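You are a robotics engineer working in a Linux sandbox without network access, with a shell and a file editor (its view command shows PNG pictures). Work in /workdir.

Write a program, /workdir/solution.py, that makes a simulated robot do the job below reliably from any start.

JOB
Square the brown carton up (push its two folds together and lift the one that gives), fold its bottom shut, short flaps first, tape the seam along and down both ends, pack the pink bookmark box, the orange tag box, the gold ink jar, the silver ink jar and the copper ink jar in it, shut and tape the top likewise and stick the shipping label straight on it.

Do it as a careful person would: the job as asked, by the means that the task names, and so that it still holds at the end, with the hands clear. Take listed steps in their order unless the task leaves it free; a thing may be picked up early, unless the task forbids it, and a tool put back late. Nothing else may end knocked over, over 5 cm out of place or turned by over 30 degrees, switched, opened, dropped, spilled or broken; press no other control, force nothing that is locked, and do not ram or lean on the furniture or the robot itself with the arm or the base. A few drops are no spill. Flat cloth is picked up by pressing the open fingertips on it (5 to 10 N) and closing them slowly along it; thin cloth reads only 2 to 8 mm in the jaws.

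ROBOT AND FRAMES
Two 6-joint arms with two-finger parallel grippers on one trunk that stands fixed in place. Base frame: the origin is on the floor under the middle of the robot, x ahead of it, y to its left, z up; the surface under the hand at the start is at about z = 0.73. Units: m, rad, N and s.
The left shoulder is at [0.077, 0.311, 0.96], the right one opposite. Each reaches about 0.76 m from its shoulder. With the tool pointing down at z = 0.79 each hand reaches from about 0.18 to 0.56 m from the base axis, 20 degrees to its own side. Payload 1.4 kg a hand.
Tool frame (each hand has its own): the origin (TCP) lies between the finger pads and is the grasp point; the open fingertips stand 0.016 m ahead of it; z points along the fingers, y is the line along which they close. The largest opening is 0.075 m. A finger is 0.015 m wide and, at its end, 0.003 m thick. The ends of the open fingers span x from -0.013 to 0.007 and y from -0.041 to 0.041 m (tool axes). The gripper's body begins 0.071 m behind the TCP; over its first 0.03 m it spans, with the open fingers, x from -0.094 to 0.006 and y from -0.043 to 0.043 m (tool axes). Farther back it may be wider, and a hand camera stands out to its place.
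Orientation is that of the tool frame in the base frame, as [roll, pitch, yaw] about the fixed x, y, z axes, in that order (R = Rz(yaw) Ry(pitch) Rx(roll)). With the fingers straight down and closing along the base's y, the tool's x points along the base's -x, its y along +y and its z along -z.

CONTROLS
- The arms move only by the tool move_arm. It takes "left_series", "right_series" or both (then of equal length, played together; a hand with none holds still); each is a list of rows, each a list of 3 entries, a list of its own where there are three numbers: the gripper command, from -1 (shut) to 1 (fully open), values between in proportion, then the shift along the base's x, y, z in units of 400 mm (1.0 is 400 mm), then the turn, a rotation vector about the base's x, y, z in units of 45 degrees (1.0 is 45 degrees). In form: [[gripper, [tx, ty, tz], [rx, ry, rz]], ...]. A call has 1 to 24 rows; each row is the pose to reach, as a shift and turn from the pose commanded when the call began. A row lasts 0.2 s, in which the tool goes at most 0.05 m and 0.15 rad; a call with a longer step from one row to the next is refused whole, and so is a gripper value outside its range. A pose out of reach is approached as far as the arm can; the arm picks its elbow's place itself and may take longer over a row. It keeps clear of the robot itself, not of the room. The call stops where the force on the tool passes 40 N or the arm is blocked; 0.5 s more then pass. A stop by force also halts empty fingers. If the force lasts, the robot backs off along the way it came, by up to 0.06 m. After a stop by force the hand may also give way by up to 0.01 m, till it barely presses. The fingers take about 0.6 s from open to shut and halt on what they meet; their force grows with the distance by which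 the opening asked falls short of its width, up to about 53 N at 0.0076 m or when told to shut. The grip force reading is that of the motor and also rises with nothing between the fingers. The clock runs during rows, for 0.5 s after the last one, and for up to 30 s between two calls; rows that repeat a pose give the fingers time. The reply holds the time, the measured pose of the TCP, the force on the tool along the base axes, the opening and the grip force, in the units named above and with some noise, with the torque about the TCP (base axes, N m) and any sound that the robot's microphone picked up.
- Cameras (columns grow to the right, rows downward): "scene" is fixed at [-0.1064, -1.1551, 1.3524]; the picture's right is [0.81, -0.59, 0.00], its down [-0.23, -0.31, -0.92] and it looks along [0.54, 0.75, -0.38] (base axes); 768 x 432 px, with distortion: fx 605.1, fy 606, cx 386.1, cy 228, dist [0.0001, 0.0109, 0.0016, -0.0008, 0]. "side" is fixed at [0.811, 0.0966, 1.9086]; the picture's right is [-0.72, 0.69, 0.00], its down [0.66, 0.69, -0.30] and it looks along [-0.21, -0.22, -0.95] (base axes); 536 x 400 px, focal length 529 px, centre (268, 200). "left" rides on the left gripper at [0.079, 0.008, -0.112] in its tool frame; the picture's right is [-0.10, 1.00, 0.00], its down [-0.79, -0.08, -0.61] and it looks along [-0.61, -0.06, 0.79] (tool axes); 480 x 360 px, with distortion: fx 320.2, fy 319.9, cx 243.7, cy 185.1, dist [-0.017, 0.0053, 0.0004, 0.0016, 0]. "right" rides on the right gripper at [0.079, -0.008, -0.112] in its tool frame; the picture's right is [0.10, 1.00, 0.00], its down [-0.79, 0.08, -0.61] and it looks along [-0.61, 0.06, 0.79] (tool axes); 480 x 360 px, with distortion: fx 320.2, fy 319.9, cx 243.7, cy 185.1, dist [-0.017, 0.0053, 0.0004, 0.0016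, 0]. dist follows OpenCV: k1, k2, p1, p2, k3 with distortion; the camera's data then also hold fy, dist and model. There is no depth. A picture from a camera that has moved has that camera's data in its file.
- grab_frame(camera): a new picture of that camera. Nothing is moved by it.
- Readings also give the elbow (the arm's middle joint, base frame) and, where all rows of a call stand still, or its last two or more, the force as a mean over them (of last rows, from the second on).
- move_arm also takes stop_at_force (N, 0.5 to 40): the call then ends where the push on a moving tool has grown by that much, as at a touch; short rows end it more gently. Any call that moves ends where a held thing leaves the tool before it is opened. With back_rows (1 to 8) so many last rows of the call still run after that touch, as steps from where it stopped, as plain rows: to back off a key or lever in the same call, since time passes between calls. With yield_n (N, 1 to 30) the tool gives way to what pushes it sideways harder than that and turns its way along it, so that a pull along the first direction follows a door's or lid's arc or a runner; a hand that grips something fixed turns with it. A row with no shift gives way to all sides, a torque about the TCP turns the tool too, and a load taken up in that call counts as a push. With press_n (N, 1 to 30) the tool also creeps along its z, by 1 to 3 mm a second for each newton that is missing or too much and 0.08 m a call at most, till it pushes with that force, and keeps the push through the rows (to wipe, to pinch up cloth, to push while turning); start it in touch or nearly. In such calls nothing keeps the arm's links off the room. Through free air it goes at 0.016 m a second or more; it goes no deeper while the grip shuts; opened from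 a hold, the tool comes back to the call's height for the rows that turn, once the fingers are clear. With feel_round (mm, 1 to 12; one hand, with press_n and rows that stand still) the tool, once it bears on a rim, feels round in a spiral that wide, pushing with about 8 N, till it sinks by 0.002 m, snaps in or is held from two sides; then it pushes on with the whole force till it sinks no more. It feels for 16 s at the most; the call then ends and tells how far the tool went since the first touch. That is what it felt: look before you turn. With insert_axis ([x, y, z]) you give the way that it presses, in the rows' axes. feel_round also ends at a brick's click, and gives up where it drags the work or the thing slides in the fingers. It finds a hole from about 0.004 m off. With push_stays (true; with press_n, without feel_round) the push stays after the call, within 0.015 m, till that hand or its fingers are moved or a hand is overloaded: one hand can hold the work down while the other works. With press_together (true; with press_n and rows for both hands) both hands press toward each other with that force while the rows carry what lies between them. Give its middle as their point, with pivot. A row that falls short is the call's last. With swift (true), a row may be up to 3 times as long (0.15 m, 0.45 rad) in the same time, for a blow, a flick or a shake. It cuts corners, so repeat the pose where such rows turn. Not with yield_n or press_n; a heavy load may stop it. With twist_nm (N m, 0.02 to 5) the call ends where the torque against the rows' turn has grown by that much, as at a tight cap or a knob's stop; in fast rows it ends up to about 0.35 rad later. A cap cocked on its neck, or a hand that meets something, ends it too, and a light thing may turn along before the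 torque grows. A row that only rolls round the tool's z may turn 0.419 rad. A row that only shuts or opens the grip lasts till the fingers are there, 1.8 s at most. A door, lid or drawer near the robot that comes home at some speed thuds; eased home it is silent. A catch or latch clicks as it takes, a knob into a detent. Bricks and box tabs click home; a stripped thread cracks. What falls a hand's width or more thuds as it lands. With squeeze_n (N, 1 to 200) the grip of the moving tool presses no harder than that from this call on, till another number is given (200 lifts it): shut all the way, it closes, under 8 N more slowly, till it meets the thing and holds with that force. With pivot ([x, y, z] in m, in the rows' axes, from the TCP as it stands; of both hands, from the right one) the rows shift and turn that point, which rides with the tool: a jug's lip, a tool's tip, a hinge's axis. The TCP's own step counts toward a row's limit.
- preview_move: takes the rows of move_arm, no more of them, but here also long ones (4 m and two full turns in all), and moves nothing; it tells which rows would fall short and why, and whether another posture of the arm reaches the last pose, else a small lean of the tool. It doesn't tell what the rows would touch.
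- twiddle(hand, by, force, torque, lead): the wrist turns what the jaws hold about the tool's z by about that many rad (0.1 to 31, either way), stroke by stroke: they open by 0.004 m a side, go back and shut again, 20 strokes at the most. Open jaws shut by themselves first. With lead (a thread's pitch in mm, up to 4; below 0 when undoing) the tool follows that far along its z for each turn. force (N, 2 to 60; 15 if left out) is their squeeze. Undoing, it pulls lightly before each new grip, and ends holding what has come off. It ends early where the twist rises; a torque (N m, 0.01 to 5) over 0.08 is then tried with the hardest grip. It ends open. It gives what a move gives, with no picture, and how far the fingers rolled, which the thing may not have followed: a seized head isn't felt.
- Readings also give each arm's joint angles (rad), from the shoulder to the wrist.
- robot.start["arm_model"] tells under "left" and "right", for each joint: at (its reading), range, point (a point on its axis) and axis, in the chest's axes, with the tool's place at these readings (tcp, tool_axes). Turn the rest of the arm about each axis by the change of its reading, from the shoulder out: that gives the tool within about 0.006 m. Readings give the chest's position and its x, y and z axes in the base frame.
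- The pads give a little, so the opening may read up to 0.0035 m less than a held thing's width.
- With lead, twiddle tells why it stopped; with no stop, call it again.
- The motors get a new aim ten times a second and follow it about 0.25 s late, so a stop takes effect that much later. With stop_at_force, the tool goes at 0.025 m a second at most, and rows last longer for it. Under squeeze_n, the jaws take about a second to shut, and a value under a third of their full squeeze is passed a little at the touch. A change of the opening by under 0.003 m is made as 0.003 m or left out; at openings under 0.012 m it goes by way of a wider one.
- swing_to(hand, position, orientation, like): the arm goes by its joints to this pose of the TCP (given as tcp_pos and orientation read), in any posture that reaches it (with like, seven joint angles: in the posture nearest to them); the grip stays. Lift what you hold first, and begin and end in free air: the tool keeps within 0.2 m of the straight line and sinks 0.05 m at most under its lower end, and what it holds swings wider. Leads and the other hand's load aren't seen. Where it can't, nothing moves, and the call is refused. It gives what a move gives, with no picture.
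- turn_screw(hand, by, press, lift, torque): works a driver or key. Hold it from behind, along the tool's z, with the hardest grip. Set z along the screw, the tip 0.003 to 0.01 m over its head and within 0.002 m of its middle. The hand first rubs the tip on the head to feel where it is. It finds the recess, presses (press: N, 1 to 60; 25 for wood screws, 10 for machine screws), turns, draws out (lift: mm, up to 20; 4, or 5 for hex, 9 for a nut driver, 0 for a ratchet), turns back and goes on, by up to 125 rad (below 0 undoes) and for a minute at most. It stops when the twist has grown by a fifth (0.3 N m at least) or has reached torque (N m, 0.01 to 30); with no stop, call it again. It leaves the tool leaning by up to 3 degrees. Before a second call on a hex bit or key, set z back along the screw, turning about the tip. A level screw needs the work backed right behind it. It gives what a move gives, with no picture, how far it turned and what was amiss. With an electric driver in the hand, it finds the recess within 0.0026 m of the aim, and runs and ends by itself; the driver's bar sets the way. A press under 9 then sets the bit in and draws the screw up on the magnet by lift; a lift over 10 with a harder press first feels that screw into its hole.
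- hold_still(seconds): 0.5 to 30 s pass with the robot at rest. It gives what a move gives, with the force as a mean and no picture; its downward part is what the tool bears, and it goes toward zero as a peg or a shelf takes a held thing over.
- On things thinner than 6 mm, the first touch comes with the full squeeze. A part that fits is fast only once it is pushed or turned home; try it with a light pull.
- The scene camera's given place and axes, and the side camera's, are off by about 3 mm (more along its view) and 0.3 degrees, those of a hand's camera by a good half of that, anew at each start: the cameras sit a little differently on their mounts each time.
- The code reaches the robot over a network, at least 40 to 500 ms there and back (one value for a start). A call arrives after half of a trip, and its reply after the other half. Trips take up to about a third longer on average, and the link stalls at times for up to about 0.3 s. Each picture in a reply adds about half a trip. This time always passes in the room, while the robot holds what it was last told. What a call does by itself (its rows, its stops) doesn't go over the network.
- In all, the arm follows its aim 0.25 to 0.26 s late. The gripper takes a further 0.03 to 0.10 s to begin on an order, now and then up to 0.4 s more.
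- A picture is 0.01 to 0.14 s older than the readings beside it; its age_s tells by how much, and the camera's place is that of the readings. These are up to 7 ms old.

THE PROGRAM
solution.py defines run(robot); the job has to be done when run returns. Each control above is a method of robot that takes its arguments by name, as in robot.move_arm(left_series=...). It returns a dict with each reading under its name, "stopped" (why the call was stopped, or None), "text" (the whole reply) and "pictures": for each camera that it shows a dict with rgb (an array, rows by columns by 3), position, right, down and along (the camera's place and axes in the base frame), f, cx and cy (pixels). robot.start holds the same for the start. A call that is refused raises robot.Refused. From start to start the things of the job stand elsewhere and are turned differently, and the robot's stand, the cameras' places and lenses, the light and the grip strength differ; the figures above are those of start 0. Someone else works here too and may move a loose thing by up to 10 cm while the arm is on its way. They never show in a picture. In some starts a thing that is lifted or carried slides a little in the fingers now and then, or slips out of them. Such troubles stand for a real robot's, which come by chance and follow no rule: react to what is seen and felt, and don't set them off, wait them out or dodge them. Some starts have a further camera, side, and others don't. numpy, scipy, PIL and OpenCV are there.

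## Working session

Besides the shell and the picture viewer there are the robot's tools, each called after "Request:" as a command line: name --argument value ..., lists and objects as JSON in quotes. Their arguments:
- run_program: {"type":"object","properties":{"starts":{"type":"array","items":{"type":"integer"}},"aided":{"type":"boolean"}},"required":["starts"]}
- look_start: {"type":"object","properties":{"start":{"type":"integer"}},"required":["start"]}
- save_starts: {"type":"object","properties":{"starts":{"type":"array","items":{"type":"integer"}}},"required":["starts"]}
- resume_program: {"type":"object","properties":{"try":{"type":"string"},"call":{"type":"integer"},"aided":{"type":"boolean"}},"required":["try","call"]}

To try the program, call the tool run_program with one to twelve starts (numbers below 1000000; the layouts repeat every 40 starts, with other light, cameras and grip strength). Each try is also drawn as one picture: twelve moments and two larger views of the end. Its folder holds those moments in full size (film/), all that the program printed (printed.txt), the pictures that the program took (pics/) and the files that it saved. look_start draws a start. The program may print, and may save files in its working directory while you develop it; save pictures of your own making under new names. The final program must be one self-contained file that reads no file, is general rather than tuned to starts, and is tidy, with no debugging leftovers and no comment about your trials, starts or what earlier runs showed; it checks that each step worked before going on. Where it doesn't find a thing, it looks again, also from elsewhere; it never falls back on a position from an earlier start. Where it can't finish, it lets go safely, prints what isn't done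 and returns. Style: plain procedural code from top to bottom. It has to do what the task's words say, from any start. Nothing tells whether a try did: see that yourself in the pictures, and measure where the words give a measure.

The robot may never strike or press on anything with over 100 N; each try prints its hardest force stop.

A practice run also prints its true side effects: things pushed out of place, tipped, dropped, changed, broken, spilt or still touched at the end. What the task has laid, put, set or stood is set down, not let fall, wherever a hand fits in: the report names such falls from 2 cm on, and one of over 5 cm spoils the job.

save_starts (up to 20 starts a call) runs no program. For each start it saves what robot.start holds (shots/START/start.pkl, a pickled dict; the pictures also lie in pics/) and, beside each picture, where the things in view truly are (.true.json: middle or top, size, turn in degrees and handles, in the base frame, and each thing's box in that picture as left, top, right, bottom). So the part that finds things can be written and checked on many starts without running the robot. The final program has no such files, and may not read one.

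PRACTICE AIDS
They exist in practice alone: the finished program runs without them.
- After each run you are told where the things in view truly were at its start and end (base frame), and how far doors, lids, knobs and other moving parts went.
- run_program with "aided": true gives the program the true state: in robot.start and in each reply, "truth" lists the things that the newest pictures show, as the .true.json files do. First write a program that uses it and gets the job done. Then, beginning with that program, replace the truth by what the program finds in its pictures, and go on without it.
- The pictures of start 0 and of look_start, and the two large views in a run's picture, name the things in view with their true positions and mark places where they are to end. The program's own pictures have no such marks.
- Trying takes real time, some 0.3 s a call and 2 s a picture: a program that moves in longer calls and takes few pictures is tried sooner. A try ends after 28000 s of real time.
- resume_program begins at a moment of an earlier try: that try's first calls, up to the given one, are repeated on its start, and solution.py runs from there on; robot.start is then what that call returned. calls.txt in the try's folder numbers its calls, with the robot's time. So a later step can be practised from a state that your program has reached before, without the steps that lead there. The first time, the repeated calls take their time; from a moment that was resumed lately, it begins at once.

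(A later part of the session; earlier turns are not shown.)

```bash
cd /workdir; cat src/gun.py src/main.py src/dbg.py exp/common.py exp/full.py
```

```text
# ---------------------------------------------------------------- the tape gun

ROLLER, ROLLER_RADIUS = vec(0.104, -0.051, 0), 0.012
GUN_BALLS = np.array([[0, 0, 0, 0.056], [0.104, -0.051, 0.013, 0.014], [0.104, -0.051, -0.013, 0.014], [0.08, -0.035, 0, 0.024]]
                     + [[x, -0.025, 0, 0.018] for x in (-0.125, -0.15, -0.175)])


def lying_gun(x):
    """The gun's frame: the roll's middle, x along the handle to the nose, z along the roll's axis."""
    return placed(x, TABLE + 0.029)


def gun_hold(side, slant, spot=-0.08):
    """The tool's pose on the handle, in the gun's frame; its camera is toward the nose where side is 1."""
    R = rot(EY, -slant) @ frame(-EZ, side * EX)
    return tip_at(vec(spot, -0.025, -0.016), R)


def gun_at(roller, toward, lean):
    """The gun in use: its handle leans from upright by lean, toward the wall where the tape begins."""
    G = rot(cross(toward, EZ), lean) @ np.stack([-EZ, toward, cross(toward, EZ)], 1)
    return roller - G @ ROLLER, G


def beyond(outer, inner):
    """The frame in which inner is the pose that outer is in the base frame."""
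    R = outer[1] @ inner[1].T
    return outer[0] - R @ inner[0], R


def grasp_gun(hold):
    """Takes the gun by its handle and lifts it a little."""
    for k in range(4):
        must(k < 3, 'the tape gun keeps moving')
        open_to('right', 0.05)
        travel('right', shifted(within(lying_gun(S['at']['gun']), hold), 0.055 * EZ))
        settle('right', tries=1)
        if recheck('gun', 'right'):
            break
    start = within(lying_gun(S['at']['gun']), hold)
    go('right', shifted(start, 0.015 * EZ), step=0.02)
    go('right', start, step=0.005)
    settle('right', tries=1)
    must(0.015 < grip('right', 0, rows=5, squeeze_n=200) < 0.028, 'the fingers missed the tape gun')
    S['hold'], S['taken']['right'] = beyond((np.zeros(3), np.eye(3)), hold), ('gun', start)
    S['held']['right'] = np.c_[S['hold'][0] + GUN_BALLS[:, :3] @ S['hold'][1].T, GUN_BALLS[:, 3]]
    S['load']['right'] = np.r_[S['hold'][0] + S['hold'][1] @ vec(-0.01, -0.015, 0), 4.5]
    S['things'].pop('gun')
    must(go('right', shifted(start, 0.04 * EZ), step=0.015), 'the tape gun slipped from the fingers')


def drop_gun(x):
    """Lays the gun down at a place and turn."""
    end = beyond(lying_gun(x), S['hold'])
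    travel('right', shifted(end, 0.04 * EZ))
    go('right', shifted(end, 0.012 * EZ), step=0.02)
    S['load']['right'] = np.zeros(4)
    go('right', end, step=0.004)
    grip('right', 0.05)
    let_off('right')
    go('right', shifted(end, 0.055 * EZ))
    note('gun', x)


def shift_gun(x):
    """Brings the gun to a place and turn, unless it lies about there."""
    for _ in range(3):
        if np.linalg.norm((S['at']['gun'] - x)[:2]) < 0.02 and abs(wrap(S['at']['gun'][2] - x[2])) < 8:
            return
        holds = [(abs(slant - 22) / 30, gun_hold(side, slant)) for side in (-1, 1) for slant in (0, 12, 22, 32)]
        way, cost = easiest('right', [(extra, [shifted(within(lying_gun(at), hold), rise * EZ) + (hold,) for at in (S['at']['gun'], x) for rise in (0.005, 0.055)])
                                      for extra, hold in holds], obstacles('gun')[1:], 0.05)
        log('shift gun', 'cost %.1f' % cost, way[0][2][1][:, 0].round(2))
        grasp_gun(way[0][2])
        drop_gun(x)
        recheck('gun', 'right')
    raise Trouble('the tape gun does not come to lie where it should')


def gun_rest():
    """Where the gun lies between its uses, so that it can be taken the right way round for taping."""
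    return vec(max(0.45, S['edge'] + 0.08), min(-0.56, bench()[0][1] - 0.31), 45)


def roller_to(place, lean, force, **kw):
    along = seam(S['carton'], 0)[1]
    if not go('right', beyond(gun_at(place, along, lean), S['hold']) + (force,), **kw):
        raise Trouble('the tape gun was stopped')
    return tip('right') - place


def roll_face(start, ahead, into, stations, edge=1.0, fall=0.0):
    """Rolls along a face of the carton through stations of distance, lean and force, following the face where it is felt.
    From the distance edge on it creeps till the roller sinks round the corner by fall, and gives the start on the next face."""
    level = 0
    for gone, lean, force in stations:
        sunk = roller_to(start + gone * ahead + level * into, lean, force * into, step=0.012) @ into
        log('     off %.0f level %.0f sunk %.0f' % (1000 * gone, 1000 * level, 1000 * sunk), 'miss', (1000 * (tip('right') - start - gone * ahead - level * into) @ shaft(S['carton'])[0]).round(0), 'F', (S['last']['right_wrist_force'] @ shaft(S['carton'])[0]).round(0))
        if gone < edge:
            must(sunk < 0.025, 'the tape gun has left the carton')
            level += np.sign(sunk) * np.clip(abs(sunk) - 0.003, 0, 0.008)
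        elif sunk > fall:
            return start + ahead * ((tip('right') - start) @ ahead) + (level + ROLLER_RADIUS) * into
    must(gone < edge, 'the tape gun did not come round the carton\'s edge')
    return start + gone * ahead + level * into


def creep(start, lean, force):
    return [(start + 0.0045 * i, lean, force) for i in range(13)]


def tape(end):
    """One stroke: up the far wall, along the seam and down the near wall, where the tape is torn off."""
    grasp_gun(gun_hold(1, 22))
    (middle, along), S['heard'] = seam(S['carton'], end), ''
    S['point']['right'] = S['hold'][0] + S['hold'][1] @ ROLLER
    start = middle + (LONG / 2 + CARD + ROLLER_RADIUS) * along - 0.055 * EZ
    travel('right', beyond(gun_at(start + 0.045 * along + 0.06 * EZ, along, 0), S['hold']))
    roller_to(start + 0.03 * along - 0.006 * EZ, -10, 0 * EZ, step=0.02)
    settle('right', tries=1)
    roller_to(start + 0.01 * along - 0.004 * EZ, -10, 0 * EZ, step=0.008, rest=0)
    start = roll_face(start, EZ, -along, [(0.004, -10, 5), (0.019, -10, 5), (0.034, -10, 5)] + creep(0.041, -8, 2.5), 0.04, 0.015)
    start = roll_face(start, -along, -EZ, [(0.01, -3, 5), (0.016, 0, 8), (0.035, 8, 8), (0.07, 10, 8), (0.113, 12, 8)])
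    lift_off('left', 0.03 * EZ - 0.01 * along)
    stroke = [beyond(gun_at(middle - s * along + z * EZ, along, lean), S['hold']) for s, z, lean in ((0, 0.012, 12), (0.06, 0.012, 32), (0.12, 0.012, 50), (0.13, -0.06, 54))]
    bear('left', [middle + s * along + 0.055 * cross(EZ, along) for s in (-0.045, -0.03, -0.015)], 16, [joints('right', *pose) for pose in stroke])
    mark('steady')
    start = roll_face(start, -along, -EZ, [(0.03, 23, 8), (0.06, 35, 8), (0.085, 45, 7)] + creep(0.094, 47, 4), 0.096, 0.007)
    for depth, lean in ((0.009, 50), (0.015, 53), (0.025, 54), (0.037, 54), (0.05, 54)):
        miss = roller_to(start - depth * EZ, lean, 5 * along, step=0.012)
        log('     near', depth, (1000 * miss @ shaft(S['carton'])[0]).round(0), 'F', (S['last']['right_wrist_force'] @ shaft(S['carton'])[0]).round(0))
    start = start - depth * EZ
    roller_to(start - 0.004 * along, 54, 0 * EZ, rest=0)
    roller_to(start - 0.05 * along + 0.015 * EZ, 54, 0 * EZ, step=0.008)
    go('right', shifted(goal('right'), 0.09 * EZ))
    lift_off('left')
    S['point']['right'] = TIP
    log('heard', S['heard'].replace('None', ''))
    park('left')
    drop_gun(gun_rest())


def tape_shows(view, at, across):
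    """Whether a strip as wide as the tape stands out by its hue near a place on the carton; None where the view does not show that place."""
    points = at + np.arange(-24, 25)[:, None] * 0.002 * across
    hue = np.where(in_sight(view, points, []), sample(view['hues'], pixels(view, points[None])[0])[0].sum(1), np.nan)
    rises = np.array([[np.mean(hue[m + side * np.arange(5, 10)] - hue[m + side * np.arange(14, 19)]) for side in (-1, 1)] for m in range(18, 31)])
    return np.abs(rises).min(1).max() > 0.18 if np.isfinite(rises).all() else None


def check_tape(end):
    """Looks at both ends of the carton, each with the nearer hand."""
    (middle, along), views = seam(S['carton'], end), []
    across = cross(EZ, along)
    for hand, out in (('right', along), ('left', -along)):
        S['grip'][hand] = -1
        aim_camera(hand, middle + LONG / 2 * out - 0.02 * EZ, -out - 0.8 * EZ, 0.27)
        views.append(picture(hand))
        park(hand)
        wall = [tape_shows(views[-1], middle + (LONG / 2 + CARD) * out - depth * EZ, across) for depth in (0.018, 0.032)]
        log('  tape wall', hand, wall)
        must(False not in wall, 'the tape does not run down both ends')
    top = [tape_shows(view, middle + s * along, across) for view in views for s in np.linspace(-0.09, 0.09, 7)]
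    log('  tape top', top)
    must(top.count(True) >= top.count(False), 'the tape does not cover the seam')


def seal(end):
    """Folds the end that is up shut and tapes it."""
    flaps = range(4 * end, 4 * end + 4)
    if S['carton']['flaps'][flaps].max() < 25:
        shift_gun(gun_rest())
    else:
        view_carton(flaps)
    stand(end, 1.2)
    fold_flaps(end)
    mark('shut')
    tape(end)
    view_carton()
    check_tape(end)


# ---------------------------------------------------------------- the job

def let_go():
    """Puts back what the hands hold, frees them from the carton and parks them."""
    for hand in HANDS[::-1]:
        S['point'][hand] = TIP
        name, at = S['taken'].get(hand, (None, None))
        if name is None or width(hand) < 0.01:
            let_off(hand)
            name = None
            grip(hand, min(width(hand) + 0.015, 0.075) if width(hand) > 0.001 else 0, squeeze_n=200)
        rise = 0.03
        if 'carton' in S and np.linalg.norm((tip(hand) - S['carton']['middle'])[:2]) < 0.2:
            rise = max(corners(plates(S['carton']))[:, 2].max() + 0.03 - tip(hand)[2], 0.03)
        try:
            withdraw(hand, rise * EZ)
        except Trouble:
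            push(**{hand: 0 * EZ})
        if name:
            travel(hand, shifted(at, 0.04 * EZ))
            go(hand, at, step=0.008)
            grip(hand, min(width(hand) + 0.02, 0.075))
            let_off(hand)
            go(hand, shifted(at, 0.05 * EZ))
            note(name, S['at'][name])
    for hand in HANDS:
        park(hand)


def put_gun_back():
    if 'gun' not in S['things']:
        seek('gun', [picture(name) for name in S['fixed']])
    shift_gun(S['home'])
    for hand in HANDS:
        park(hand)


STEPS = ([('finding the things', survey, ()), ('squaring the carton up', square_up, ()), ('standing it on its top', stand, (0,)),
          ('shutting and taping the bottom', seal, (0,)), ('turning the carton over', stand, (1,))]
         + [('packing the ' + TITLES[name], pack, (name,)) for name in SIZES]
         + [('shutting and taping the top', seal, (1,)), ('taking the label', take_label, ()), ('laying the label on', lay_label, ()),
            ('rubbing the label on', rub_label, ()), ('putting the tape gun back', put_gun_back, ())])


def attempt(what, step, arguments):
    """Tries a step up to four times, letting go after each failure. Tells whether it was done."""
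    for _ in range(TRIES):
        try:
            log('STEP', what, S.get('n'), S['last'].get('t'))
            step(*arguments)
            mark(what)
            return True
        except (Trouble, S['robot'].Refused) as trouble:
            print('While %s: %s.' % (what, trouble))
            log('TROUBLE', S.get('n'), trouble)
        try:
            let_go()
        except (Trouble, S['robot'].Refused) as trouble:
            print('While letting go: %s.' % trouble)
    return False


def work(steps):
    for i, step in enumerate(steps):
        if not attempt(*step):
            print('Not done: %s.' % '; '.join(what for what, _, _ in steps[i:]))
            return
    print('The carton is packed, taped and labelled.')
import pickle
REC = open('rec.pkl', 'wb')
LOG = open('log.txt', 'w')
np.set_printoptions(precision=4, suppress=True, linewidth=200, legacy='1.25')


def log(*a):
    print(*a, file=LOG, flush=True)


def slim(r):
    return {k: v for k, v in r.items() if k != 'pictures'}


def dump(*a):
    pickle.dump(a, REC)
    REC.flush()


def mine():
    return {k: v for k, v in S.items() if k not in ('robot', 'last', 'axes', 'n', 'cache', 'seen', 'fresh')}


def trace(r, plan):
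    S['n'] = S.get('n', 0) + 1
    S['fresh'] = {}
    dump('move', S['n'], slim(r), mine(), list(plan))
    for h in plan:
        g, G = goal(h)
        log('  #%d %s' % (S['n'], h[0]), (tip(h) * 1000).round(0), 'e', ((tip(h) - g - G @ S['point'][h]) * 1000).round(0), 'F', np.round(r[h + '_wrist_force']), 'w%.1f/%.0f' % (1000 * r[h + '_gripper_width'], r[h + '_finger_force']), (r['stopped'] or '')[:70])
    for line in r['text'].split('\n'):
        if not line.startswith(('t:', 'stop', 'left_', 'right_', 'chest', 'left joints', 'right joints')) and line:
            log('     !', line)


def truth():
    t = S['last'].get('truth') or []
    t = t['things'] if isinstance(t, dict) else t
    return {x['name']: x for x in t}


def wait(t):
    S['n'] = S.get('n', 0) + 1
    S['last'] = S['robot'].hold_still(seconds=t)


def mark(name):
    wait(0.5)
    dump('move', S['n'], slim(S['last']), mine(), [])
    log('MARK', name, S['n'])


def resume(robot, run, n):
    begin(robot)
    f = open('/workdir/runs/%s/rec.pkl' % run, 'rb')
    while True:
        try:
            r = pickle.load(f)
        except EOFError:
            break
        if r[0] == 'move' and r[1] <= n:
            S.update(r[3])
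    S['n'] = n
    log('resumed', run, n, robot.start.get('t'))



def grab(name):
    S['n'] = S.get('n', 0) + 1
    r = S['robot'].grab_frame(camera=name)
    S['last'] = {**S['last'], **slim(r)}
    S.setdefault('seen', {}).update(truth()); S.setdefault('fresh', {}).update(truth())
    dump('snap', S['n'], name, r['pictures'][name], slim(S['last']), r.get('truth'), {h: np.copy(S['fault'][h]) for h in HANDS}, mine())
    return r['pictures'][name]


SIDES = ('front', 'left', 'back', 'right')
NAMES = {'pink': 'pink bookmark box', 'orange': 'orange tag box', 'gold': 'gold ink jar', 'silver': 'silver ink jar', 'copper': 'copper ink jar'}

def yawed(deg):
    return rot(EZ, deg)

def truth_carton(t):
    """the carton in its own labelling, from the truth"""
    c = S.get('own') or carton([0, 0, 0], np.eye(3), 2, np.zeros(8))
    c = carton([0, 0, 0], np.eye(3), c['opened'], c['flaps'].copy())
    for n, s, o in (('back', -1, 180), ('left', 1, 0), ('right', 1, 0)):
        if 'brown carton %s wall' % n in t: c['opened'] = o + s * t['brown carton %s wall' % n]['now']
    names = ['brown carton %s wall' % s for s in SIDES] + ['brown carton %s %s flap' % (s, e) for e in ('bottom', 'top') for s in SIDES]
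    names[0] = 'brown carton'
    for k in range(8):
        if names[4 + k] in t: c['flaps'][k] = t[names[4 + k]]['now']
    P, Q = [], []
    for i, (n, b) in enumerate(zip(names, plates(c))):
        if n in t:
            P.append(b[0]); Q.append(t[n]['centre'])
            if i > 3: P.append(hinge(c, i - 4)[0]); Q.append(t[n]['pivot'])
    if len(P) < 4: return None
    P, Q = np.array(P), np.array(Q)
    R = Rotation.align_vectors(Q - Q.mean(0), P - P.mean(0))[0].as_matrix()
    c.update(axes=R, middle=Q.mean(0) - R @ P.mean(0))
    S['own'] = c
    return c

def true_x(name, t=None):
    t = S.get('seen', {}) if t is None else t
    if name == 'flat':
        c = truth_carton(t)
        return None if c is None else vec(*c['middle'][:2], bearing(c['axes'][:, 0]))
    full = {'gun': 'red tape gun', 'label': 'shipping label', **NAMES}.get(name)
    if full in t:
        x = t[full]; p = vec(*x['centre'])
        if name == 'gun': p = p + yawed(x['yaw']) @ vec(.039, .005, 0)
        return vec(p[0], p[1], x['yaw'] + (90 if name == 'label' else 0))

def error(name, x):
    t = true_x(name)
    return '' if t is None else 'ERR %.0f %.0f %.0f' % (*(1000 * (x - t)[:2]), 0 if name in JARS else wrap(x[2] - t[2], 360 if name in ('gun', 'flat') else 180))

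def judge(c, found, i, views):
    t = truth_carton(S.get('fresh', {}))
    text = ''
    if t is not None:
        flip = np.diag(c['axes'].T @ t['axes']).round()
        text = 'ERR %s rot %s open %.0f flaps %s' % ((1000 * (c['middle'] - t['middle'])).round(0), np.degrees(rotvec(c['axes'] @ t['axes'].T)).round(0), c['opened'] - t['opened'], t['flaps'].round(0))
    log('  see #%d' % S.get('n', 0), i, [v['name'][:2] for v in views], 'found %.2f' % found, (1000 * c['middle']).round(0), 'yaw %.0f open %.0f' % (bearing(c['axes'][:, 0]), c['opened']), c['flaps'].round(0), text)
    return c


TRIES = 2


def run(robot):
    begin(robot)
    work(STEPS)
```

```bash
cd /workdir; cat src/carton.py src/flaps.py src/turn.py; cat tools/sub.py sees.sh lg.sh mv.sh
```

```text
# ---------------------------------------------------------------- the carton's model

LONG, WIDE, TALL, CARD, FLAP = 0.22, 0.15, 0.101, 0.0035, 0.0763


def carton(middle, axes, opened, flaps):
    """Axes: along the long walls, across them, bottom to top. Flaps: four at the bottom, four at the top, in degrees inward."""
    return {'middle': np.asarray(middle, float), 'axes': axes, 'opened': float(opened), 'flaps': np.asarray(flaps, float)}


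def folds(c):
    """The middles of the four folds; wall k runs from fold k to the next, and walls 0 and 2 are the long ones."""
    u, v, _ = c['axes'].T
    half = WIDE / 2 * (np.sin(np.radians(c['opened'])) * v - np.cos(np.radians(c['opened'])) * u)
    return c['middle'] + np.array([-LONG / 2 * u - half, LONG / 2 * u - half, LONG / 2 * u + half, -LONG / 2 * u + half])


def hinge(c, k):
    """Middle of the hinge of flap k, with the directions along it, out of the wall and out of the carton's end."""
    a, b = folds(c)[[k % 4, (k + 1) % 4]]
    along, end = unit(b - a), c['axes'][:, 2] * (1 if k > 3 else -1)
    out = cross(along, c['axes'][:, 2])
    return (a + b) / 2 + out * CARD / 2 + end * (0.047 if k % 2 else 0.051), along, out, end


def flap_frame(c, k, angle=None):
    """The hinge of flap k, the direction from it to the flap's edge and the flap's outer normal."""
    at, _, out, end = hinge(c, k)
    a = np.radians(c['flaps'][k] if angle is None else angle)
    return at, np.cos(a) * end - np.sin(a) * out, np.cos(a) * out + np.sin(a) * end


def plates(c):
    """The four walls and the eight flaps as boxes."""
    walls, flaps = [], []
    for k in range(8):
        at, along, out, end = hinge(c, k)
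        _, reach, normal = flap_frame(c, k)
        half = (WIDE if k % 2 else LONG) / 2
        flaps.append(box(at + reach * FLAP / 2, np.stack([along, reach, normal], 1), [half - 0.003, FLAP / 2, CARD / 2]))
        if k < 4:
            walls.append(box(at - end * ((at - c['middle']) @ end), np.stack([along, end, out], 1), [half, TALL / 2, CARD / 2]))
    return walls + flaps


def moved(c, turn=np.eye(3), about=None, by=0):
    about = c['middle'] if about is None else about
    return dict(c, middle=about + turn @ (c['middle'] - about) + by, axes=turn @ c['axes'])


def corners(boxes):
    signs = np.array([[x, y, z] for x in (-1, 1) for y in (-1, 1) for z in (-1, 1)])
    return np.vstack([middle + (signs * half) @ axes.T for middle, axes, half in boxes])


def on_table(c):
    return moved(c, by=(TABLE - corners(plates(c))[:, 2].min()) * EZ)


def bench():
    """The carton's working place, on the table and clear of the tray, and the turn of its long walls that suits both arms there."""
    place = vec(max(np.clip(S['edge'] + 0.16, 0.43, 0.445), S['edge'] + 0.065), min(-0.2, corners(S['things']['tray'])[:, 1].min() - 0.155), 0)
    return place, bearing(place - shoulder('right')) - 59


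def note_carton(c):
    S['carton'], S['things']['carton'] = c, plates(c)


# ---------------------------------------------------------------- folding the flaps

def bent(c, flaps, angle):
    angles = c['flaps'].copy()
    angles[list(flaps)] = angle
    return dict(c, flaps=angles)


def squared(c, k):
    """The carton once it is square, the wall of flap k having kept its middle."""
    s = dict(c, opened=90.0)
    return moved(s, by=hinge(c, k)[0] - hinge(s, k)[0])


def tuck_way(hand, c, k, steps, sweep):
    """The easiest way to take flap k between the fingers and fold it through steps of flap angle, hand angle and opening.
    Gives the poses, the first two of which lead to the flap, and the point of the outer finger that bears on it."""
    s, other = squared(c, k), S['want'][OTHER[hand]]
    at, reach, normal = flap_frame(s, k, 0)
    axis, along = cross(normal, reach), hinge(s, k)[1]
    spots = [0.054 * reach + along * side for side in np.linspace(-1, 1, 9) * (0.052 if k % 2 else 0.08)]
    p0, R0 = [np.concatenate(part) for part in zip(*[pinches(spot, normal, 0)['poses'] for spot in spots])]
    keep = R0[..., 2] @ reach < -0.3
    p0, R0 = p0[keep], R0[keep]
    corner = np.where(R0[..., 0] @ reach < 0, 0.007, -0.004)[:, None] * EX + 0.016 * EZ
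    ahead = (R0 @ corner[..., None])[..., 0]
    now = rot(EZ, bearing(hinge(c, k)[1]) - bearing(along)) @ rot(axis, c['flaps'][k])
    way = [(at + (p0 - ahead + back * (0.04 * reach - 0.015 * R0[..., 2])) @ now.T, now @ R0) for back in (1, 0)]
    costs = [pose_costs(hand, p, R, obstacles('carton') + plates(c), other, 0.04) for p, R in way]
    for flap, angle, opening in steps:
        p = at + (p0 + CARD / 2 * normal) @ rot(axis, flap).T - (ahead + opening / 2 * normal) @ rot(axis, angle).T
        way.append((p, rot(axis, angle) @ R0))
        rest = [b for i, b in enumerate(plates(s)) if i != 4 + k]
        costs.append(pose_costs(hand, *way[-1], obstacles('carton'), other, opening, soft=rest))
    costs.append(pose_costs(hand, *way[-1], obstacles('carton') + sweep, None, opening))
    i = (np.max(costs, 0) + 0.1 * np.sum(costs, 0)).argmin()
    log('tuck', k, 'cost %.1f' % np.array(costs)[:, i].max(), np.array(costs)[:, i].round(0))
    return [(p[i], R[i]) for p, R in way], corner[i], np.sign(R0[i][:, 1] @ normal) * EY


def tuck(hand, k, last, sweep=()):
    """Bends a flap in between the fingers, then opens them and pushes it on to its last angle with the outer one."""
    c, most = S['carton'], 68 if k in (0, 2) else 57
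    held = [(a, a, CARD) for a in np.linspace(c['flaps'][k], most, 5)]
    pushed = [(a, a - back, opening) for a, back, opening in zip(np.linspace(most, 84 if k % 2 else 77, 5)[1:], (8, 22, 38, 55), (0.012, 0.019, 0.027, 0.035))]
    pushed += [((85 + last) / 2, 20, 0.035), (last, 15, 0.035)] if k % 2 else [(last, 12, 0.035)]
    (near, start, *way), corner, outer = tuck_way(hand, c, k, held + pushed, list(sweep))
    open_to(hand, 0.04)
    travel(hand, near)
    settle(hand, tries=1)
    go(hand, start, step=0.02)
    must(grip(hand, 0, rows=4, squeeze_n=40) > 0.001, 'the fingers missed the flap')
    must(go(hand, way[0] + (-(3 if k % 2 else 5.5) * EZ,), *way[1:5], turn=0.08), 'the flap does not fold')
    log('   held lag %.0f' % (1000 * lag(hand)))
    for (angle, _, opening), pose in zip(pushed, way[5:]):
        open_to(hand, opening)
        S['point'][hand] = corner + opening / 2 * outer
        go(hand, pose + (-(4 if k % 2 else 6) / np.sin(np.radians(angle)) * EZ,), step=0.01, turn=0.08, rest=0)
        settle(hand, tol=0.004, tries=2)
    must(lag(hand) < 0.018, 'the flap does not fold')
    note_carton(bent(squared(c, k), [k], last))
    return way[-2]


def leave_flap(hand, k, above):
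    S['trim'][hand] *= 0
    out = hinge(S['carton'], k)[2]
    go(hand, shifted(above, 0.004 * EZ) + (0 * EZ,), shifted(above, 0.03 * EZ + 0.005 * out), step=0.008)
    S['point'][hand] = TIP
    withdraw(hand, (hinge(S['carton'], k)[0][2] + 0.1 - tip(hand)[2]) * EZ + 0.01 * out)
    note_carton(bent(S['carton'], [k], 0.55 * S['carton']['flaps'][k] - 5))


def crease(k):
    """Pushes a short flap into the carton and pinches it against its wall, so that it stays down."""
    c = S['carton']
    at, along, out, end = hinge(c, k)
    p, R = [np.concatenate(part) for part in zip(*[pinches(at + along * side, out, 0)['poses'] for side in np.arange(-0.045, 0.046, 0.015)])]
    p, R = p[R[..., 2] @ end < -0.7] - 0.016 * R[R[..., 2] @ end < -0.7][..., 2], R[R[..., 2] @ end < -0.7]
    steps = [(0.07, 0.008, 0.075), (0.025, 0.008, 0.075), (0, 0.016, 0.075), (-0.032, 0.02, 0.075), (-0.032, 0.012, 0.045), (-0.032, 0.004, 0.02), (-0.032, 0.003, 0.006)]
    boxes = obstacles('carton') + [b for i, b in enumerate(plates(c)) if i not in (4 + k, k % 4)]
    costs = [pose_costs('right', p + height * end - inward * out, R, boxes, None, opening) for height, inward, opening in steps]
    i = (np.max(costs, 0) + 0.1 * np.sum(costs, 0)).argmin()
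    log('crease', k, 'cost %.1f' % np.array(costs)[:, i].max(), np.array(costs)[:, i].round(0))
    way = [(p[i] + height * end - inward * out, R[i]) for height, inward, _ in steps]
    open_to('right', 0.075)
    travel('right', way[0])
    settle('right', tries=1)
    S['point']['right'] = vec(0.001, -0.038 * np.sign(R[i][:, 1] @ out), 0.016)
    go('right', way[1], way[2] + (-3 * EZ,), way[3] + (-4 * EZ,), step=0.01)
    for j in (4, 5, 6):
        open_to('right', steps[j][2])
        go('right', way[j] + (-2 * EZ,), step=0.005, rest=2)
    for j in (5, 4, 3):
        open_to('right', steps[j][2])
        go('right', way[j], step=0.005)
    go('right', way[2] + (0 * EZ,), way[1], step=0.006)
    go('right', way[0])
    S['point']['right'] = TIP
    note_carton(bent(c, [k], 88))


def seam(c, end):
    """The middle of the shut end's outer face and the direction along it, away from the left arm."""
    u = c['axes'][:, 0]
    return (hinge(c, 4 * end)[0] + hinge(c, 4 * end + 2)[0]) / 2 + CARD / 2 * EZ, u * np.sign(u @ (c['middle'] - shoulder('left')))


def press_pose(end, height, back=0.075):
    """The left hand over the near end of the seam, a finger on either side of it."""
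    middle, along = seam(S['carton'], end)
    return tip_at(middle - back * along + height * EZ, frame(along - EZ, -EZ), FACE)


def press_flaps(end):
    """The left hand's open fingers, one on each long flap, press both shut and stay there."""
    across, bias = cross(EZ, seam(S['carton'], end)[1]), np.zeros(3)
    open_to('left', 0.075)
    travel('left', shifted(press_pose(end, 0.075), -0.006 * across))
    settle('left', tries=2)
    S['point']['left'] = FACE
    for height, aside, opening, force in ((0.048, -0.006, 0.075, 0), (0.03, 0, 0.075, 1.5), (0.018, 0.004, 0.068, 3.5), (0.008, 0.004, 0.058, 5.5),
                                          (0, 0.004, 0.05, 8), (0, 0.004, 0.05, 13)):
        open_to('left', opening)
        p, R = shifted(press_pose(end, height), aside * across)
        press('left', (p + bias, R), force)
        miss = p + R @ FACE - tip('left')
        bias = np.clip(bias + 0.6 * miss, -0.015, 0.015) * vec(1, 1, 0)
        log('   press', height, (-1000 * miss @ shaft(S['carton'])[0]).round(0))
    must(np.linalg.norm(miss) < 0.028 and miss[2] > -0.008, 'the long flaps do not go down')
    note_carton(bent(S['carton'], range(4 * end, 4 * end + 4), 90))


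def bear(hand, spots, force, others, sweep=()):
    """Presses down on the easiest of some spots of the carton, clear of the other arm at these joint angles."""
    p, R = [np.concatenate(part) for part in zip(*[touching(spot, tool_axes(), -EZ) for spot in spots])]
    boxes = obstacles('carton') + list(sweep)
    cost = np.max([pose_costs(hand, p, R, boxes, q, 0, plates(S['carton'])) for q in others], 0) + 3 * (1 + R[:, 2, 2]) ** 2
    cost += pose_costs(hand, p + 0.04 * EZ, R, boxes) + (give(hand, p, R, force * EZ) / 0.05) ** 2
    hold = p[cost.argmin()], R[cost.argmin()]
    log('bear', hand, 'cost %.1f' % cost.min())
    S['point'][hand], S['grip'][hand] = TIP, -1
    travel(hand, shifted(hold, 0.035 * EZ))
    settle(hand, tries=1)
    go(hand, shifted(hold, 0.004 * EZ), step=0.01, rest=0)
    press(hand, hold, force)


def lift_off(hand, by=0.03 * EZ):
    go(hand, shifted(goal(hand), by) + (0 * EZ,), step=0.01)
    S['point'][hand] = TIP


def sweep_of(k):
    return [plates(bent(S['carton'], [k], a))[4 + k] for a in (0, 20, 35, 50, 65, 80)]


def fold_flaps(end):
    """The near short flap is creased so that it stays down; the right hand holds the far one, then the first long one, while the left folds on."""
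    c = S['carton']
    along = seam(c, end)[1]
    across = cross(EZ, along)
    near, far = sorted((4 * end + 1, 4 * end + 3), key=lambda k: hinge(c, k)[0] @ along)
    second, first = sorted((4 * end, 4 * end + 2), key=lambda k: hinge(c, k)[0] @ across)
    if c['flaps'][[first, second]].max() < 25:
        if c['flaps'][near] < 45:
            leave_flap('right', near, tuck('right', near, 120))
            see_carton()
        crease(near)
        stand(end, 1.4)
        mark('creased')
        above = tuck('right', far, 98, sweep_of(first))
        see_carton()
    if c['flaps'][[first, second]].min() < 38:
        above_first = tuck('left', first, 86)
        if S['push']['right'].any():
            leave_flap('right', far, above)
        note_carton(bent(S['carton'], [near, far], 90))
        see_carton()
        middle = seam(S['carton'], end)[0]
        bear('right', [middle + s * along + 0.028 * across for s in (0.03, 0.055, 0.08)], 9, [S['want']['left'], joints('left', *press_pose(end, 0.075))], sweep_of(second))
        leave_flap('left', first, above_first)
        note_carton(bent(S['carton'], [first], 90))
        see_carton()
        mark('first')
        leave_flap('left', second, tuck('left', second, 86))
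        see_carton()
    press_flaps(end)
    if S['push']['right'].any():
        lift_off('right')
    see_carton()


# ---------------------------------------------------------------- turning the carton over

def lay_down():
    """Clasps the standing carton between the two hands' fingertips and lifts it, so that it swings onto its far wall."""
    c, (place, yaw) = S['carton'], bench()
    place, yaw, along = place - 0.03 * EY, yaw - 9, seam(c, 0)[1]
    spot = c['axes'].T @ (0.042 * cross(along, EZ) - 0.022 * EZ)
    turn = wrap(yaw - bearing(along), 180)
    start, end = c['middle'] + c['axes'] @ spot, place + rot(EZ, turn) @ rot(along, -90) @ c['axes'] @ spot
    states = []
    for tipped, share, lift in ((0, 0, 0), (25, 0, 0), (50, 0, 0.006), (105, 0.5, 0.03), (105, 1, 0.03), (90, 1, 0)):
        s = on_table(moved(c, rot(EZ, turn * share) @ rot(along, -tipped)))
        states.append((moved(s, by=(start + (end - start) * share - s['middle'] - s['axes'] @ spot) * vec(1, 1, 0) + lift * EZ), rot(EZ, turn * share) @ along))
    ways, sides = {}, {'left': 1, 'right': -1}
    for hand, side in sides.items():
        S['grip'][hand] = -1
        stages = [touches(s['middle'] + s['axes'] @ spot - side * (LONG / 2 + CARD) * line, side * line, boxes=obstacles('carton'), soft=plates(s), force=6 * line)
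                  for s, line in states]
        for i in (0, -1):
            stages[i]['off'] = -0.03 * side * states[i][1]
        ways[hand], cost = plan(hand, stages)
        log('clasp', hand, 'cost %.1f' % cost)
        must(ways[hand], 'the %s hand cannot clasp the carton' % hand)

    def at(i, gap=0.0, force=0):
        return {h: [shifted(ways[h][i], -gap * side * states[i][1]) + (force * side * states[i][1],)] for h, side in sides.items()}

    for hand, way in at(0, 0.025).items():
        travel(hand, way[0][:2])
    settle(*HANDS, tries=1)
    must(see_carton() < 0.012, 'the carton was moved')
    S['maybe'] = [states[i][0] for i in (0, 3, 5)]
    move(**at(0, 0.002), step=0.01, rest=0)
    for i in range(len(states)):
        move(**at(i, 0, 9), step=0.01, turn=0.08, rest=8 if i == 2 else 1)
    move(**at(-1))
    move(**at(-1, 0.03), step=0.015)
    note_carton(states[-1][0])


def swinging(c, axis, angle, place, yaw):
    """States of a carton that is lifted, tipped about a level axis, turned by yaw and set down at a place."""
    def state(share, lift):
        s = on_table(moved(c, rot(EZ, yaw * share ** 1.5) @ rot(axis, angle * min(1, 1.15 * share))))
        return moved(s, by=(place - c['middle']) * vec(1, 1, 0) * share + lift * EZ)

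    count = int(max(abs(angle), abs(yaw)) / 20) + 2
    return [c] + [state(i / count, 0.018) for i in range(count + 1)] + [state(1, 0)]


def flap_holds(hand, states, flaps):
    """The easiest way to take the carton through its states by one of these flaps: cost and tool poses, the first and last off the flap."""
    best, c, boxes = (np.inf, None), states[0], obstacles('carton')
    for k in flaps:
        at, reach, normal = flap_frame(c, k)
        spots = [at + reach * (FLAP - 0.018) + hinge(c, k)[1] * side for side in (-0.025, 0, 0.025)]
        p, R = [np.concatenate(part) for part in zip(*[pinches(spot, normal, 0)['poses'] for spot in spots])]
        off = p + 0.05 * reach - 0.02 * R[..., 2]
        cost = sum(pose_costs(hand, at, R, boxes + plates(c), None, 0.035) for at in (p, off)) + 100 * (R[..., 2] @ reach > -0.3)
        p, off, R, cost = p[cost < 20], off[cost < 20], R[cost < 20], cost[cost < 20]
        way = [(s['middle'] + (at - c['middle']) @ c['axes'] @ s['axes'].T, s['axes'] @ c['axes'].T @ R)
               for s, at in [(c, off)] + [(s, p) for s in states] + [(states[-1], off)]]
        if len(cost):
            cost = cost + np.max([pose_costs(hand, p, R, boxes) for p, R in way], 0)
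            i = cost.argmin()
            best = min(best, (cost[i], [(p[i], R[i]) for p, R in way]), key=lambda b: b[0])
    return best


def take_round(choices, flaps):
    """Takes the carton by a flap through the easiest of several (extra cost, list of states)."""
    (cost, way), extra, states = min(((flap_holds('right', states, flaps), extra, states) for extra, states in choices), key=lambda b: b[0][0] + b[1])
    log('round', 'cost %.1f' % cost, [i for i, s in enumerate(choices) if s[1] is states])
    must(cost < 60, 'no flap of the carton is within reach')
    open_to('right', 0.035)
    travel('right', way[0])
    settle('right', tries=1)
    go('right', way[1], step=0.02)
    must(grip('right', 0, rows=4, squeeze_n=15) > 0.001, 'the fingers missed the flap')
    S['maybe'] = states[::3]
    must(go('right', *way[2:-2], step=0.02, turn=0.1) and width('right') > 0.001, 'the carton slipped from the fingers')
    go('right', shifted(way[-2], -0.003 * EZ), step=0.006)
    grip('right', 0.035, squeeze_n=200)
    go('right', way[-1], step=0.02)
    note_carton(states[-1])


def stand(end, leeway=1.0):
    """Brings the carton to stand at its working place with this end up."""
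    (place, yaw), flaps = bench(), range(4 * end, 4 * end + 4)
    for k in range(7):
        view_carton()
        c = S['carton']
        out, turn = hinge(c, 4 * end)[3], wrap(yaw - bearing(c['axes'][:, 0]), 180)
        if out[2] < -0.5:
            lay_down()
        elif out[2] < 0.5:
            choices = [(0, swinging(c, cross(out, EZ), 90, place, spin)) for spin in range(-150, -80, 10)]
            take_round(choices + [(12, swinging(c, EX, 0, place - 0.03 * EY, wrap(yaw - 100 - bearing(out))))], flaps)
        elif max(abs(turn) / 5, np.linalg.norm((c['middle'] - place)[:2]) / 0.015) < leeway + 0.15 * max(k - 2, 0):
            return
        elif S['packed'] or c['flaps'][flaps].max() > 25:
            slide(vec(*place[:2], bearing(c['axes'][:, 0]) + turn), [(LONG / 2 + CARD) * EX, (WIDE / 2 + CARD) * EY], c['middle'][2] + 0.015, 6.5)
        else:
            take_round([(0, swinging(c, EX, 0, place, turn))], flaps)
    raise Trouble('the carton does not come to stand where it should')
def sub(f, *pairs):
    s=open(f).read()
    for a,b in pairs:
        assert a in s, (f,a)
        s=s.replace(a,b)
    open(f,'w').write(s)
def cut(f, a, b, new):
    s=open(f).read(); i=s.index(a); j=s.index(b,i+1) if b else len(s)
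    open(f,'w').write(s[:i]+new+s[j:])
#!/bin/bash
# compact log: sees.sh RUN from n
W=400 ./lg.sh $1 "${2:-STEP squar}" "${4:-STEP|see |slide|TROUBLE|tuck|crease|round|long fl|tape |heard|!|relay|pack|label|bear}" ${3:-50} | sed -E "s/ \[[-0-9 ]*\] ERR/ ERR/; s/rot \[[-0-9]+ [-0-9]+ ([-0-9]+)\]/r\1/; s/(cost [0-9.]+) \[[0-9 ]*\]/\1/; s/'//g; s/found //; s/-0([] ])/0\1/g" | cut -c1-150
#!/bin/bash
# lg.sh run [from regex] [grep -E pattern] [n]
cd /workdir; d=$(ls -d runs/$1* | tail -1); sed -n "/${2:-.}/,\$p" $d/log.txt | grep -E "${3:-^[^ ]|^  [^# ]|!|stopped|blocked}" | grep -vE '^travel [a-z]+ 0|^aim|^sight|^MARK' | sed -E 's/\. /  /g; s/\.\]/]/g; s/ +/ /g; s/\[ /[/g' | cut -c1-${W:-190} | head -${4:-60}
#!/bin/bash
# mv.sh run from-regex skip n
cd /workdir; d=$(ls -d runs/$1* | tail -1); sed -n "/$2/,\$p" $d/log.txt | sed -E 's/\. /  /g; s/\.\]/]/g; s/ +/ /g; s/\[ /[/g' | cut -c1-${W:-150} | tail -n +${3:-1} | head -${4:-40}
```

```bash
cd /workdir; cat src/square.py
```

```text
# ---------------------------------------------------------------- squaring the carton up

FACE = vec(0.007, 0, 0.016)


def slid(c, x, share=1.0):
    """The carton a share of the way to a place and turn."""
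    return moved(c, rot(EZ, share * wrap(x[2] - bearing(c['axes'][:, 0]))), by=share * vec(*(x[:2] - c['middle'][:2]), 0))


def near_tray(*points):
    """What speaks against fingertips at these points of the table, as they may catch the tray's rim."""
    return (max(0.022 - gaps(np.array(points), S['things']['tray']).min(), 0) / 0.004) ** 2


def span():
    return np.linalg.norm(tip('left') - tip('right'))


def clasp_way(hand, states, side, height, force):
    """The poses in which a hand's fingertips press on one side of the carton through its states, and their cost.
    The side is given by its place in the carton's own axes."""
    stages, boxes, extra = [], obstacles('carton'), 0
    for s in states:
        at, into, R = (s['middle'] + s['axes'] @ side) * vec(1, 1, 0) + height * EZ, -unit(s['axes'] @ side), tool_axes()
        overhang = (hand_shape(hand, 0)[:4, :3] @ (into @ R).T).max(0) - (TIP_CORNERS @ (into @ R).T).max(0)
        R = R[(overhang < 0.003) & (R[:, 2, 2] < -0.72)]
        p = np.c_[touching(at, R, into)[0][:, :2], touching(at, R, -EZ)[0][:, 2]]
        stages.append(dict(poses=(p, R), opening=0, boxes=boxes[1:], soft=plates(s), force=force * into / 2, off=0.02 * (EZ - into)))
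        extra = max(extra, near_tray(at, at - 0.008 * into))
    way, cost = plan(hand, stages)
    return way, cost + extra


def slide(x, sides, height, force):
    """Clasps the carton between the two hands' fingertips, at one of these sides and the opposite one,
    and slides it toward a place and turn as far as the arms allow."""
    c, best = S['carton'], (60, None)
    for share, extra in ((1, 0), (0.65, 6), (0.35, 14)):
        states = [slid(c, x, t) for t in np.linspace(0, share, 4)]
        for i, side in enumerate(sides):
            side = side * np.sign((c['axes'] @ side)[1])
            (left, cost), (right, cost2) = clasp_way('left', states, side, height, force), clasp_way('right', states, -side, height, force)
            best = min(best, (cost + cost2 + extra + 3 * i, dict(left=left, right=right), states, side), key=lambda b: b[0])
        if best[0] < extra + 7:
            break
    must(best[1], 'the hands cannot clasp the carton')
    _, ways, states, side = best
    log('slide', 'cost %.1f' % best[0], c['middle'], round(bearing(c['axes'][:, 0])), '->', states[-1]['middle'], round(bearing(states[-1]['axes'][:, 0])), x, side)

    def at(i, gap, rise, inward=0):
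        out = states[i]['axes'] @ unit(side)
        return {h: [shifted(ways[h][i], sign * gap * out + rise * EZ) + (-sign * inward * out,)] for h, sign in (('left', 1), ('right', -1))}

    for hand, way in at(0, 0.02, 0.03).items():
        S['grip'][hand] = -1
        travel(hand, way[0][:2])
    must(see_carton() < 0.015, 'the carton was moved')
    S['maybe'] = states[1:]
    move(**at(0, 0.014, 0.008), step=0.015)
    settle(*HANDS, tries=1)
    move(**at(0, 0.013, 0), step=0.003)
    settle(*HANDS, tries=1)
    move(**at(0, -0.008, 0), step=0.004, rest=0)
    for i in range(len(states)):
        move(**at(i, -0.008, 0, force), step=0.012, turn=0.08, rest=3 if i == 3 else 0)
        log('   span %.0f' % (1000 * (span() - 2 * np.linalg.norm(side))))
        if span() < 2 * np.linalg.norm(side) - 0.022:
            break
    move(**at(i, 0.006, 0.003), rest=0)
    move(**at(i, 0.02, 0.03), step=0.012)
    note_carton(states[i])


def stop_pose(foot, u, twist, height, lean=28):
    """The left fingers as a stop at the carton's left fold. At this lean their upper edge is as high as the fold's crease."""
    return touching(foot + height * EZ, rot(EZ, twist) @ rot(cross(u, EZ), -lean) @ frame(-EZ, cross(EZ, u)), -EZ)


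def lifter_pose(foot, u, opened, lean, tilt, twist=0):
    """The flat of the right fingers leaning over the fold that gives."""
    a = np.radians(opened)
    fold = foot - LONG * u + WIDE * (np.sin(a) * EZ - np.cos(a) * u) - min(opened / 15, 1) * (0.002 * EZ + 0.003 * u)
    return tip_at(fold + 0.001 * EZ, rot(cross(u, EZ), -lean) @ frame(-EZ, rot(EZ, twist) @ u) @ rot(EX, tilt), FACE)


def diagonal_push(u, opened, force, down):
    a = np.radians(opened)
    slope = min(np.tan(0.6 * a), WIDE * np.sin(a) / (LONG + WIDE * np.cos(a))) if opened < 90 else 0.7
    return -force * u - down * EZ, force * (u - slope * EZ)


def reopened(c, opened):
    """The lying carton opened to another angle, the wall on the table staying where it is."""
    s = dict(c, opened=float(opened))
    return moved(s, by=folds(c)[0] - folds(s)[0])


def fold_foot(c):
    return folds(c)[1] * vec(1, 1, 0) + TABLE * EZ + 0.001 * c['axes'][:, 0]


def squaring_ways(c):
    """How hard it is for the soft arms to push the carton's folds together where it lies, and the best leans of the two hands for it."""
    foot, u, boxes = fold_foot(c), c['axes'][:, 0], obstacles('carton')[1:]

    def strained(hand, at, force):
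        return (max(lead(hand, at, force * (c['opened'] < 30)) - 0.11, 0) / 0.01) ** 2

    stop, cost = easiest('left', [(abs(twist) / 30 + strained('left', stop_pose(foot, u, twist, 0), -22 * u - 10 * EZ),
                                   [(*stop_pose(foot + 0.012 * u, u, twist, h), twist) for h in (0, 0.04)]) for twist in range(-20, 51, 10)], boxes, 0)
    lifter, cost2 = easiest('right', [(abs(tilt) / 40 + twist / 20 + strained('right', lifter_pose(foot, u, 10, 12, tilt, twist), 25 * u),
                                       [(*lifter_pose(foot, u, a, 14, tilt, twist), tilt, twist) for a in (0, 75)]) for tilt in range(-30, 31, 10) for twist in (0, 15, 30)], boxes, 0)
    return cost + cost2 + near_tray(foot + 0.02 * u), stop[0][2], lifter[0][2:]


def squaring_place():
    """The place and turn at which the flat carton is squared most easily, with its cost."""
    c, side = S['carton'], corners(S['things']['tray'])[:, 1].min()
    outline = np.array([[a, 0, b] for a in np.linspace(-1, 1, 9) for b in np.linspace(-1, 1, 5)]) * vec((LONG + WIDE) / 2, 0, TALL / 2 + FLAP)
    places = []
    for x in [vec(ahead, side - aside, yaw) for ahead in max(S['edge'] + 0.065, 0.36) + np.arange(0, 0.05, 0.02) for aside in (0.21, 0.24, 0.27) for yaw in range(60, 86, 5)]:
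        s = slid(c, x)
        clear = gaps(s['middle'] + outline @ s['axes'].T, obstacles('carton')[1:]).min()
        if clear > 0.008:
            places.append((squaring_ways(s)[0] + (max(0.025 - clear, 0) / 0.01) ** 2, x))
    return min(places, key=lambda place: place[0]) if places else (np.inf, None)


def bring_to_square():
    """Slides the flat carton to where it is squared more easily, as long as that gains something."""
    (least, x), before = squaring_place(), np.inf
    for _ in range(5):
        cost = squaring_ways(S['carton'])[0]
        log('squaring here %.1f there %.1f' % (cost, least), x)
        if cost < max(least + 1.5, 4) or before - 1 < cost < 15:
            return
        slide(x, [(LONG + WIDE) / 2 * EX, (TALL / 2 + FLAP) * EZ], TABLE, 4)
        see_carton(free='right')
        before = cost


def lift_fold(twist, spin):
    """The left fingers stop one fold; the right ones push the other toward it and lift it to 75 degrees. Gives the place of the stop."""
    c = S['carton']
    u, first = c['axes'][:, 0], c['opened'] if c['opened'] > 8 else 0
    foot = fold_foot(c) + 0.012 * u

    def lifter(opened, lean, by):
        return shifted(lifter_pose(foot, u, opened, lean, *spin), by)

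    S['grip'] = {hand: -1 for hand in HANDS}
    travel('left', stop_pose(foot + 0.006 * u, u, twist, 0.04))
    travel('right', lifter(first, 12, 0.04 * EZ - 0.032 * u))
    must(see_carton() < 0.008, 'the carton was moved')
    move(left=[stop_pose(foot + 0.002 * u, u, twist, 0.008)], right=[lifter(first, 12, 0.009 * EZ - 0.026 * u)], step=0.015)
    settle(*HANDS, tries=2)
    move(left=[stop_pose(foot, u, twist, -0.002) + (-3 * EZ,)], right=[lifter(first, 12, 0.001 * EZ - 0.026 * u)], step=0.003)
    push(left=-8 * EZ)
    go('right', lifter(first, 12, 0.001 * EZ), step=0.003)
    push(left=-4 * u - 8 * EZ, right=7 * u)
    S['maybe'] = [reopened(c, a) for a in (15, 30, 45, 60)]
    ahead = u * ((tip('right') - within(goal('right'), (FACE, np.eye(3)))[0]) @ u)
    if not first:
        go('right', lifter(0, 12, ahead + 0.02 * EZ), step=0.005)
        must(push(left=-20 * u - 10 * EZ, right=24 * u), 'the hands cannot push the folds together')
        # The fold gives most easily when the fingers lie flat on its edge, so they are rocked through that lean.
        go('right', *[lifter(0, lean, ahead + 0.02 * EZ) for lean in (1, 12)], turn=0.02)
    flat = span()
    for opened, force in ((15, 23), (20, 20), (25, 17), (30, 14), (40, 10), (50, 7), (60, 5), (75, 4)):
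        left, right = diagonal_push(u, opened, force, 3 + force / 4)
        if opened > first:
            must(move(left=[stop_pose(foot, u, twist, -0.002) + (0.85 * left,)], right=[lifter(opened, 14, ahead) + (right,)], step=0.01, rest=0), 'the carton does not give')
        if opened == 40 and not first and span() > flat:
            go('right', lifter(20, 14, ahead) + (8 * u,), lifter(0, 12, ahead + 0.004 * EZ), step=0.01)
            push(left=-4 * EZ, right=0 * u)
            raise Trouble('the fold does not give')
    note_carton(moved(reopened(c, 75), by=0.012 * u))
    must(see_carton() < 0.04, 'the fold did not lift')
    return foot


def overbend(foot, u, twist, spin):
    """Leads the half open carton to where the arms can press it well past square, so that it stays square when it springs back."""
    u2 = heading(120)
    foot2 = bench()[0] + vec(0, -0.04, TABLE) + LONG / 2 * u2
    late = easiest('right', [(abs(t) / 80, [(*lifter_pose(foot2, u2, a, lean, t), t) for a, lean in ((75, 5), (100, 14), (135, 25))]) for t in range(-50, 51, 10)],
                   obstacles('carton')[1:], 0)[0][0][2]

    def lean_on(t, opened, force, off=0):
        at, way = foot + (foot2 - foot) * t, heading(bearing(u) + t * wrap(bearing(u2) - bearing(u)))
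        left, right = diagonal_push(way, opened, force, 0)
        lifter = lifter_pose(at, way, opened, np.interp(opened, [80, 100, 135], [14 - 9 * t, 14, 25]), spin[0] + (late - spin[0]) * t, spin[1] * (1 - t))
        stop = stop_pose(at, way, twist * (1 - t), np.interp(opened, [75, 90], [0.004, 0.02]), np.interp(opened, [75, 90], [28, 62]))
        move(left=[stop + (left,)], right=[shifted(lifter, off * EZ) + (right,)], step=0.01, rest=0)

    for t, opened in ((0.1, 75), (0.4, 75), (0.7, 75), (1, 75), (1, 90), (1, 105), (1, 120), (1, 135)):
        lean_on(t, opened, 4)
    stay(*HANDS, rows=10)
    for opened, off in ((120, 0), (105, 0.002), (95, 0.008), (90, 0.018)):
        lean_on(1, opened, 0, off)
    move(left=[shifted(goal('left'), 0.04 * u2 + 0.03 * EZ)], right=[shifted(goal('right'), 0.01 * EZ - 0.04 * u2)])
    c = reopened(S['carton'], 86)
    note_carton(moved(c, rot(EZ, bearing(u2) - bearing(c['axes'][:, 0])), fold_foot(c), foot2 - fold_foot(c)))
    S['maybe'] = [reopened(S['carton'], a) for a in (30, 45, 60)]


def square_up():
    view_carton()
    if S['carton']['opened'] < 8:
        bring_to_square()
    if S['carton']['opened'] < 76:
        u, (cost, twist, spin) = S['carton']['axes'][:, 0], squaring_ways(S['carton'])
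        log('square', twist, spin, 'cost %.1f' % cost)
        S['point']['right'] = FACE
        overbend(lift_fold(twist, spin), u, twist, spin)
        S['point']['right'] = TIP
        view_carton()
    must(S['carton']['opened'] >= 76, 'the carton does not stay square')
```

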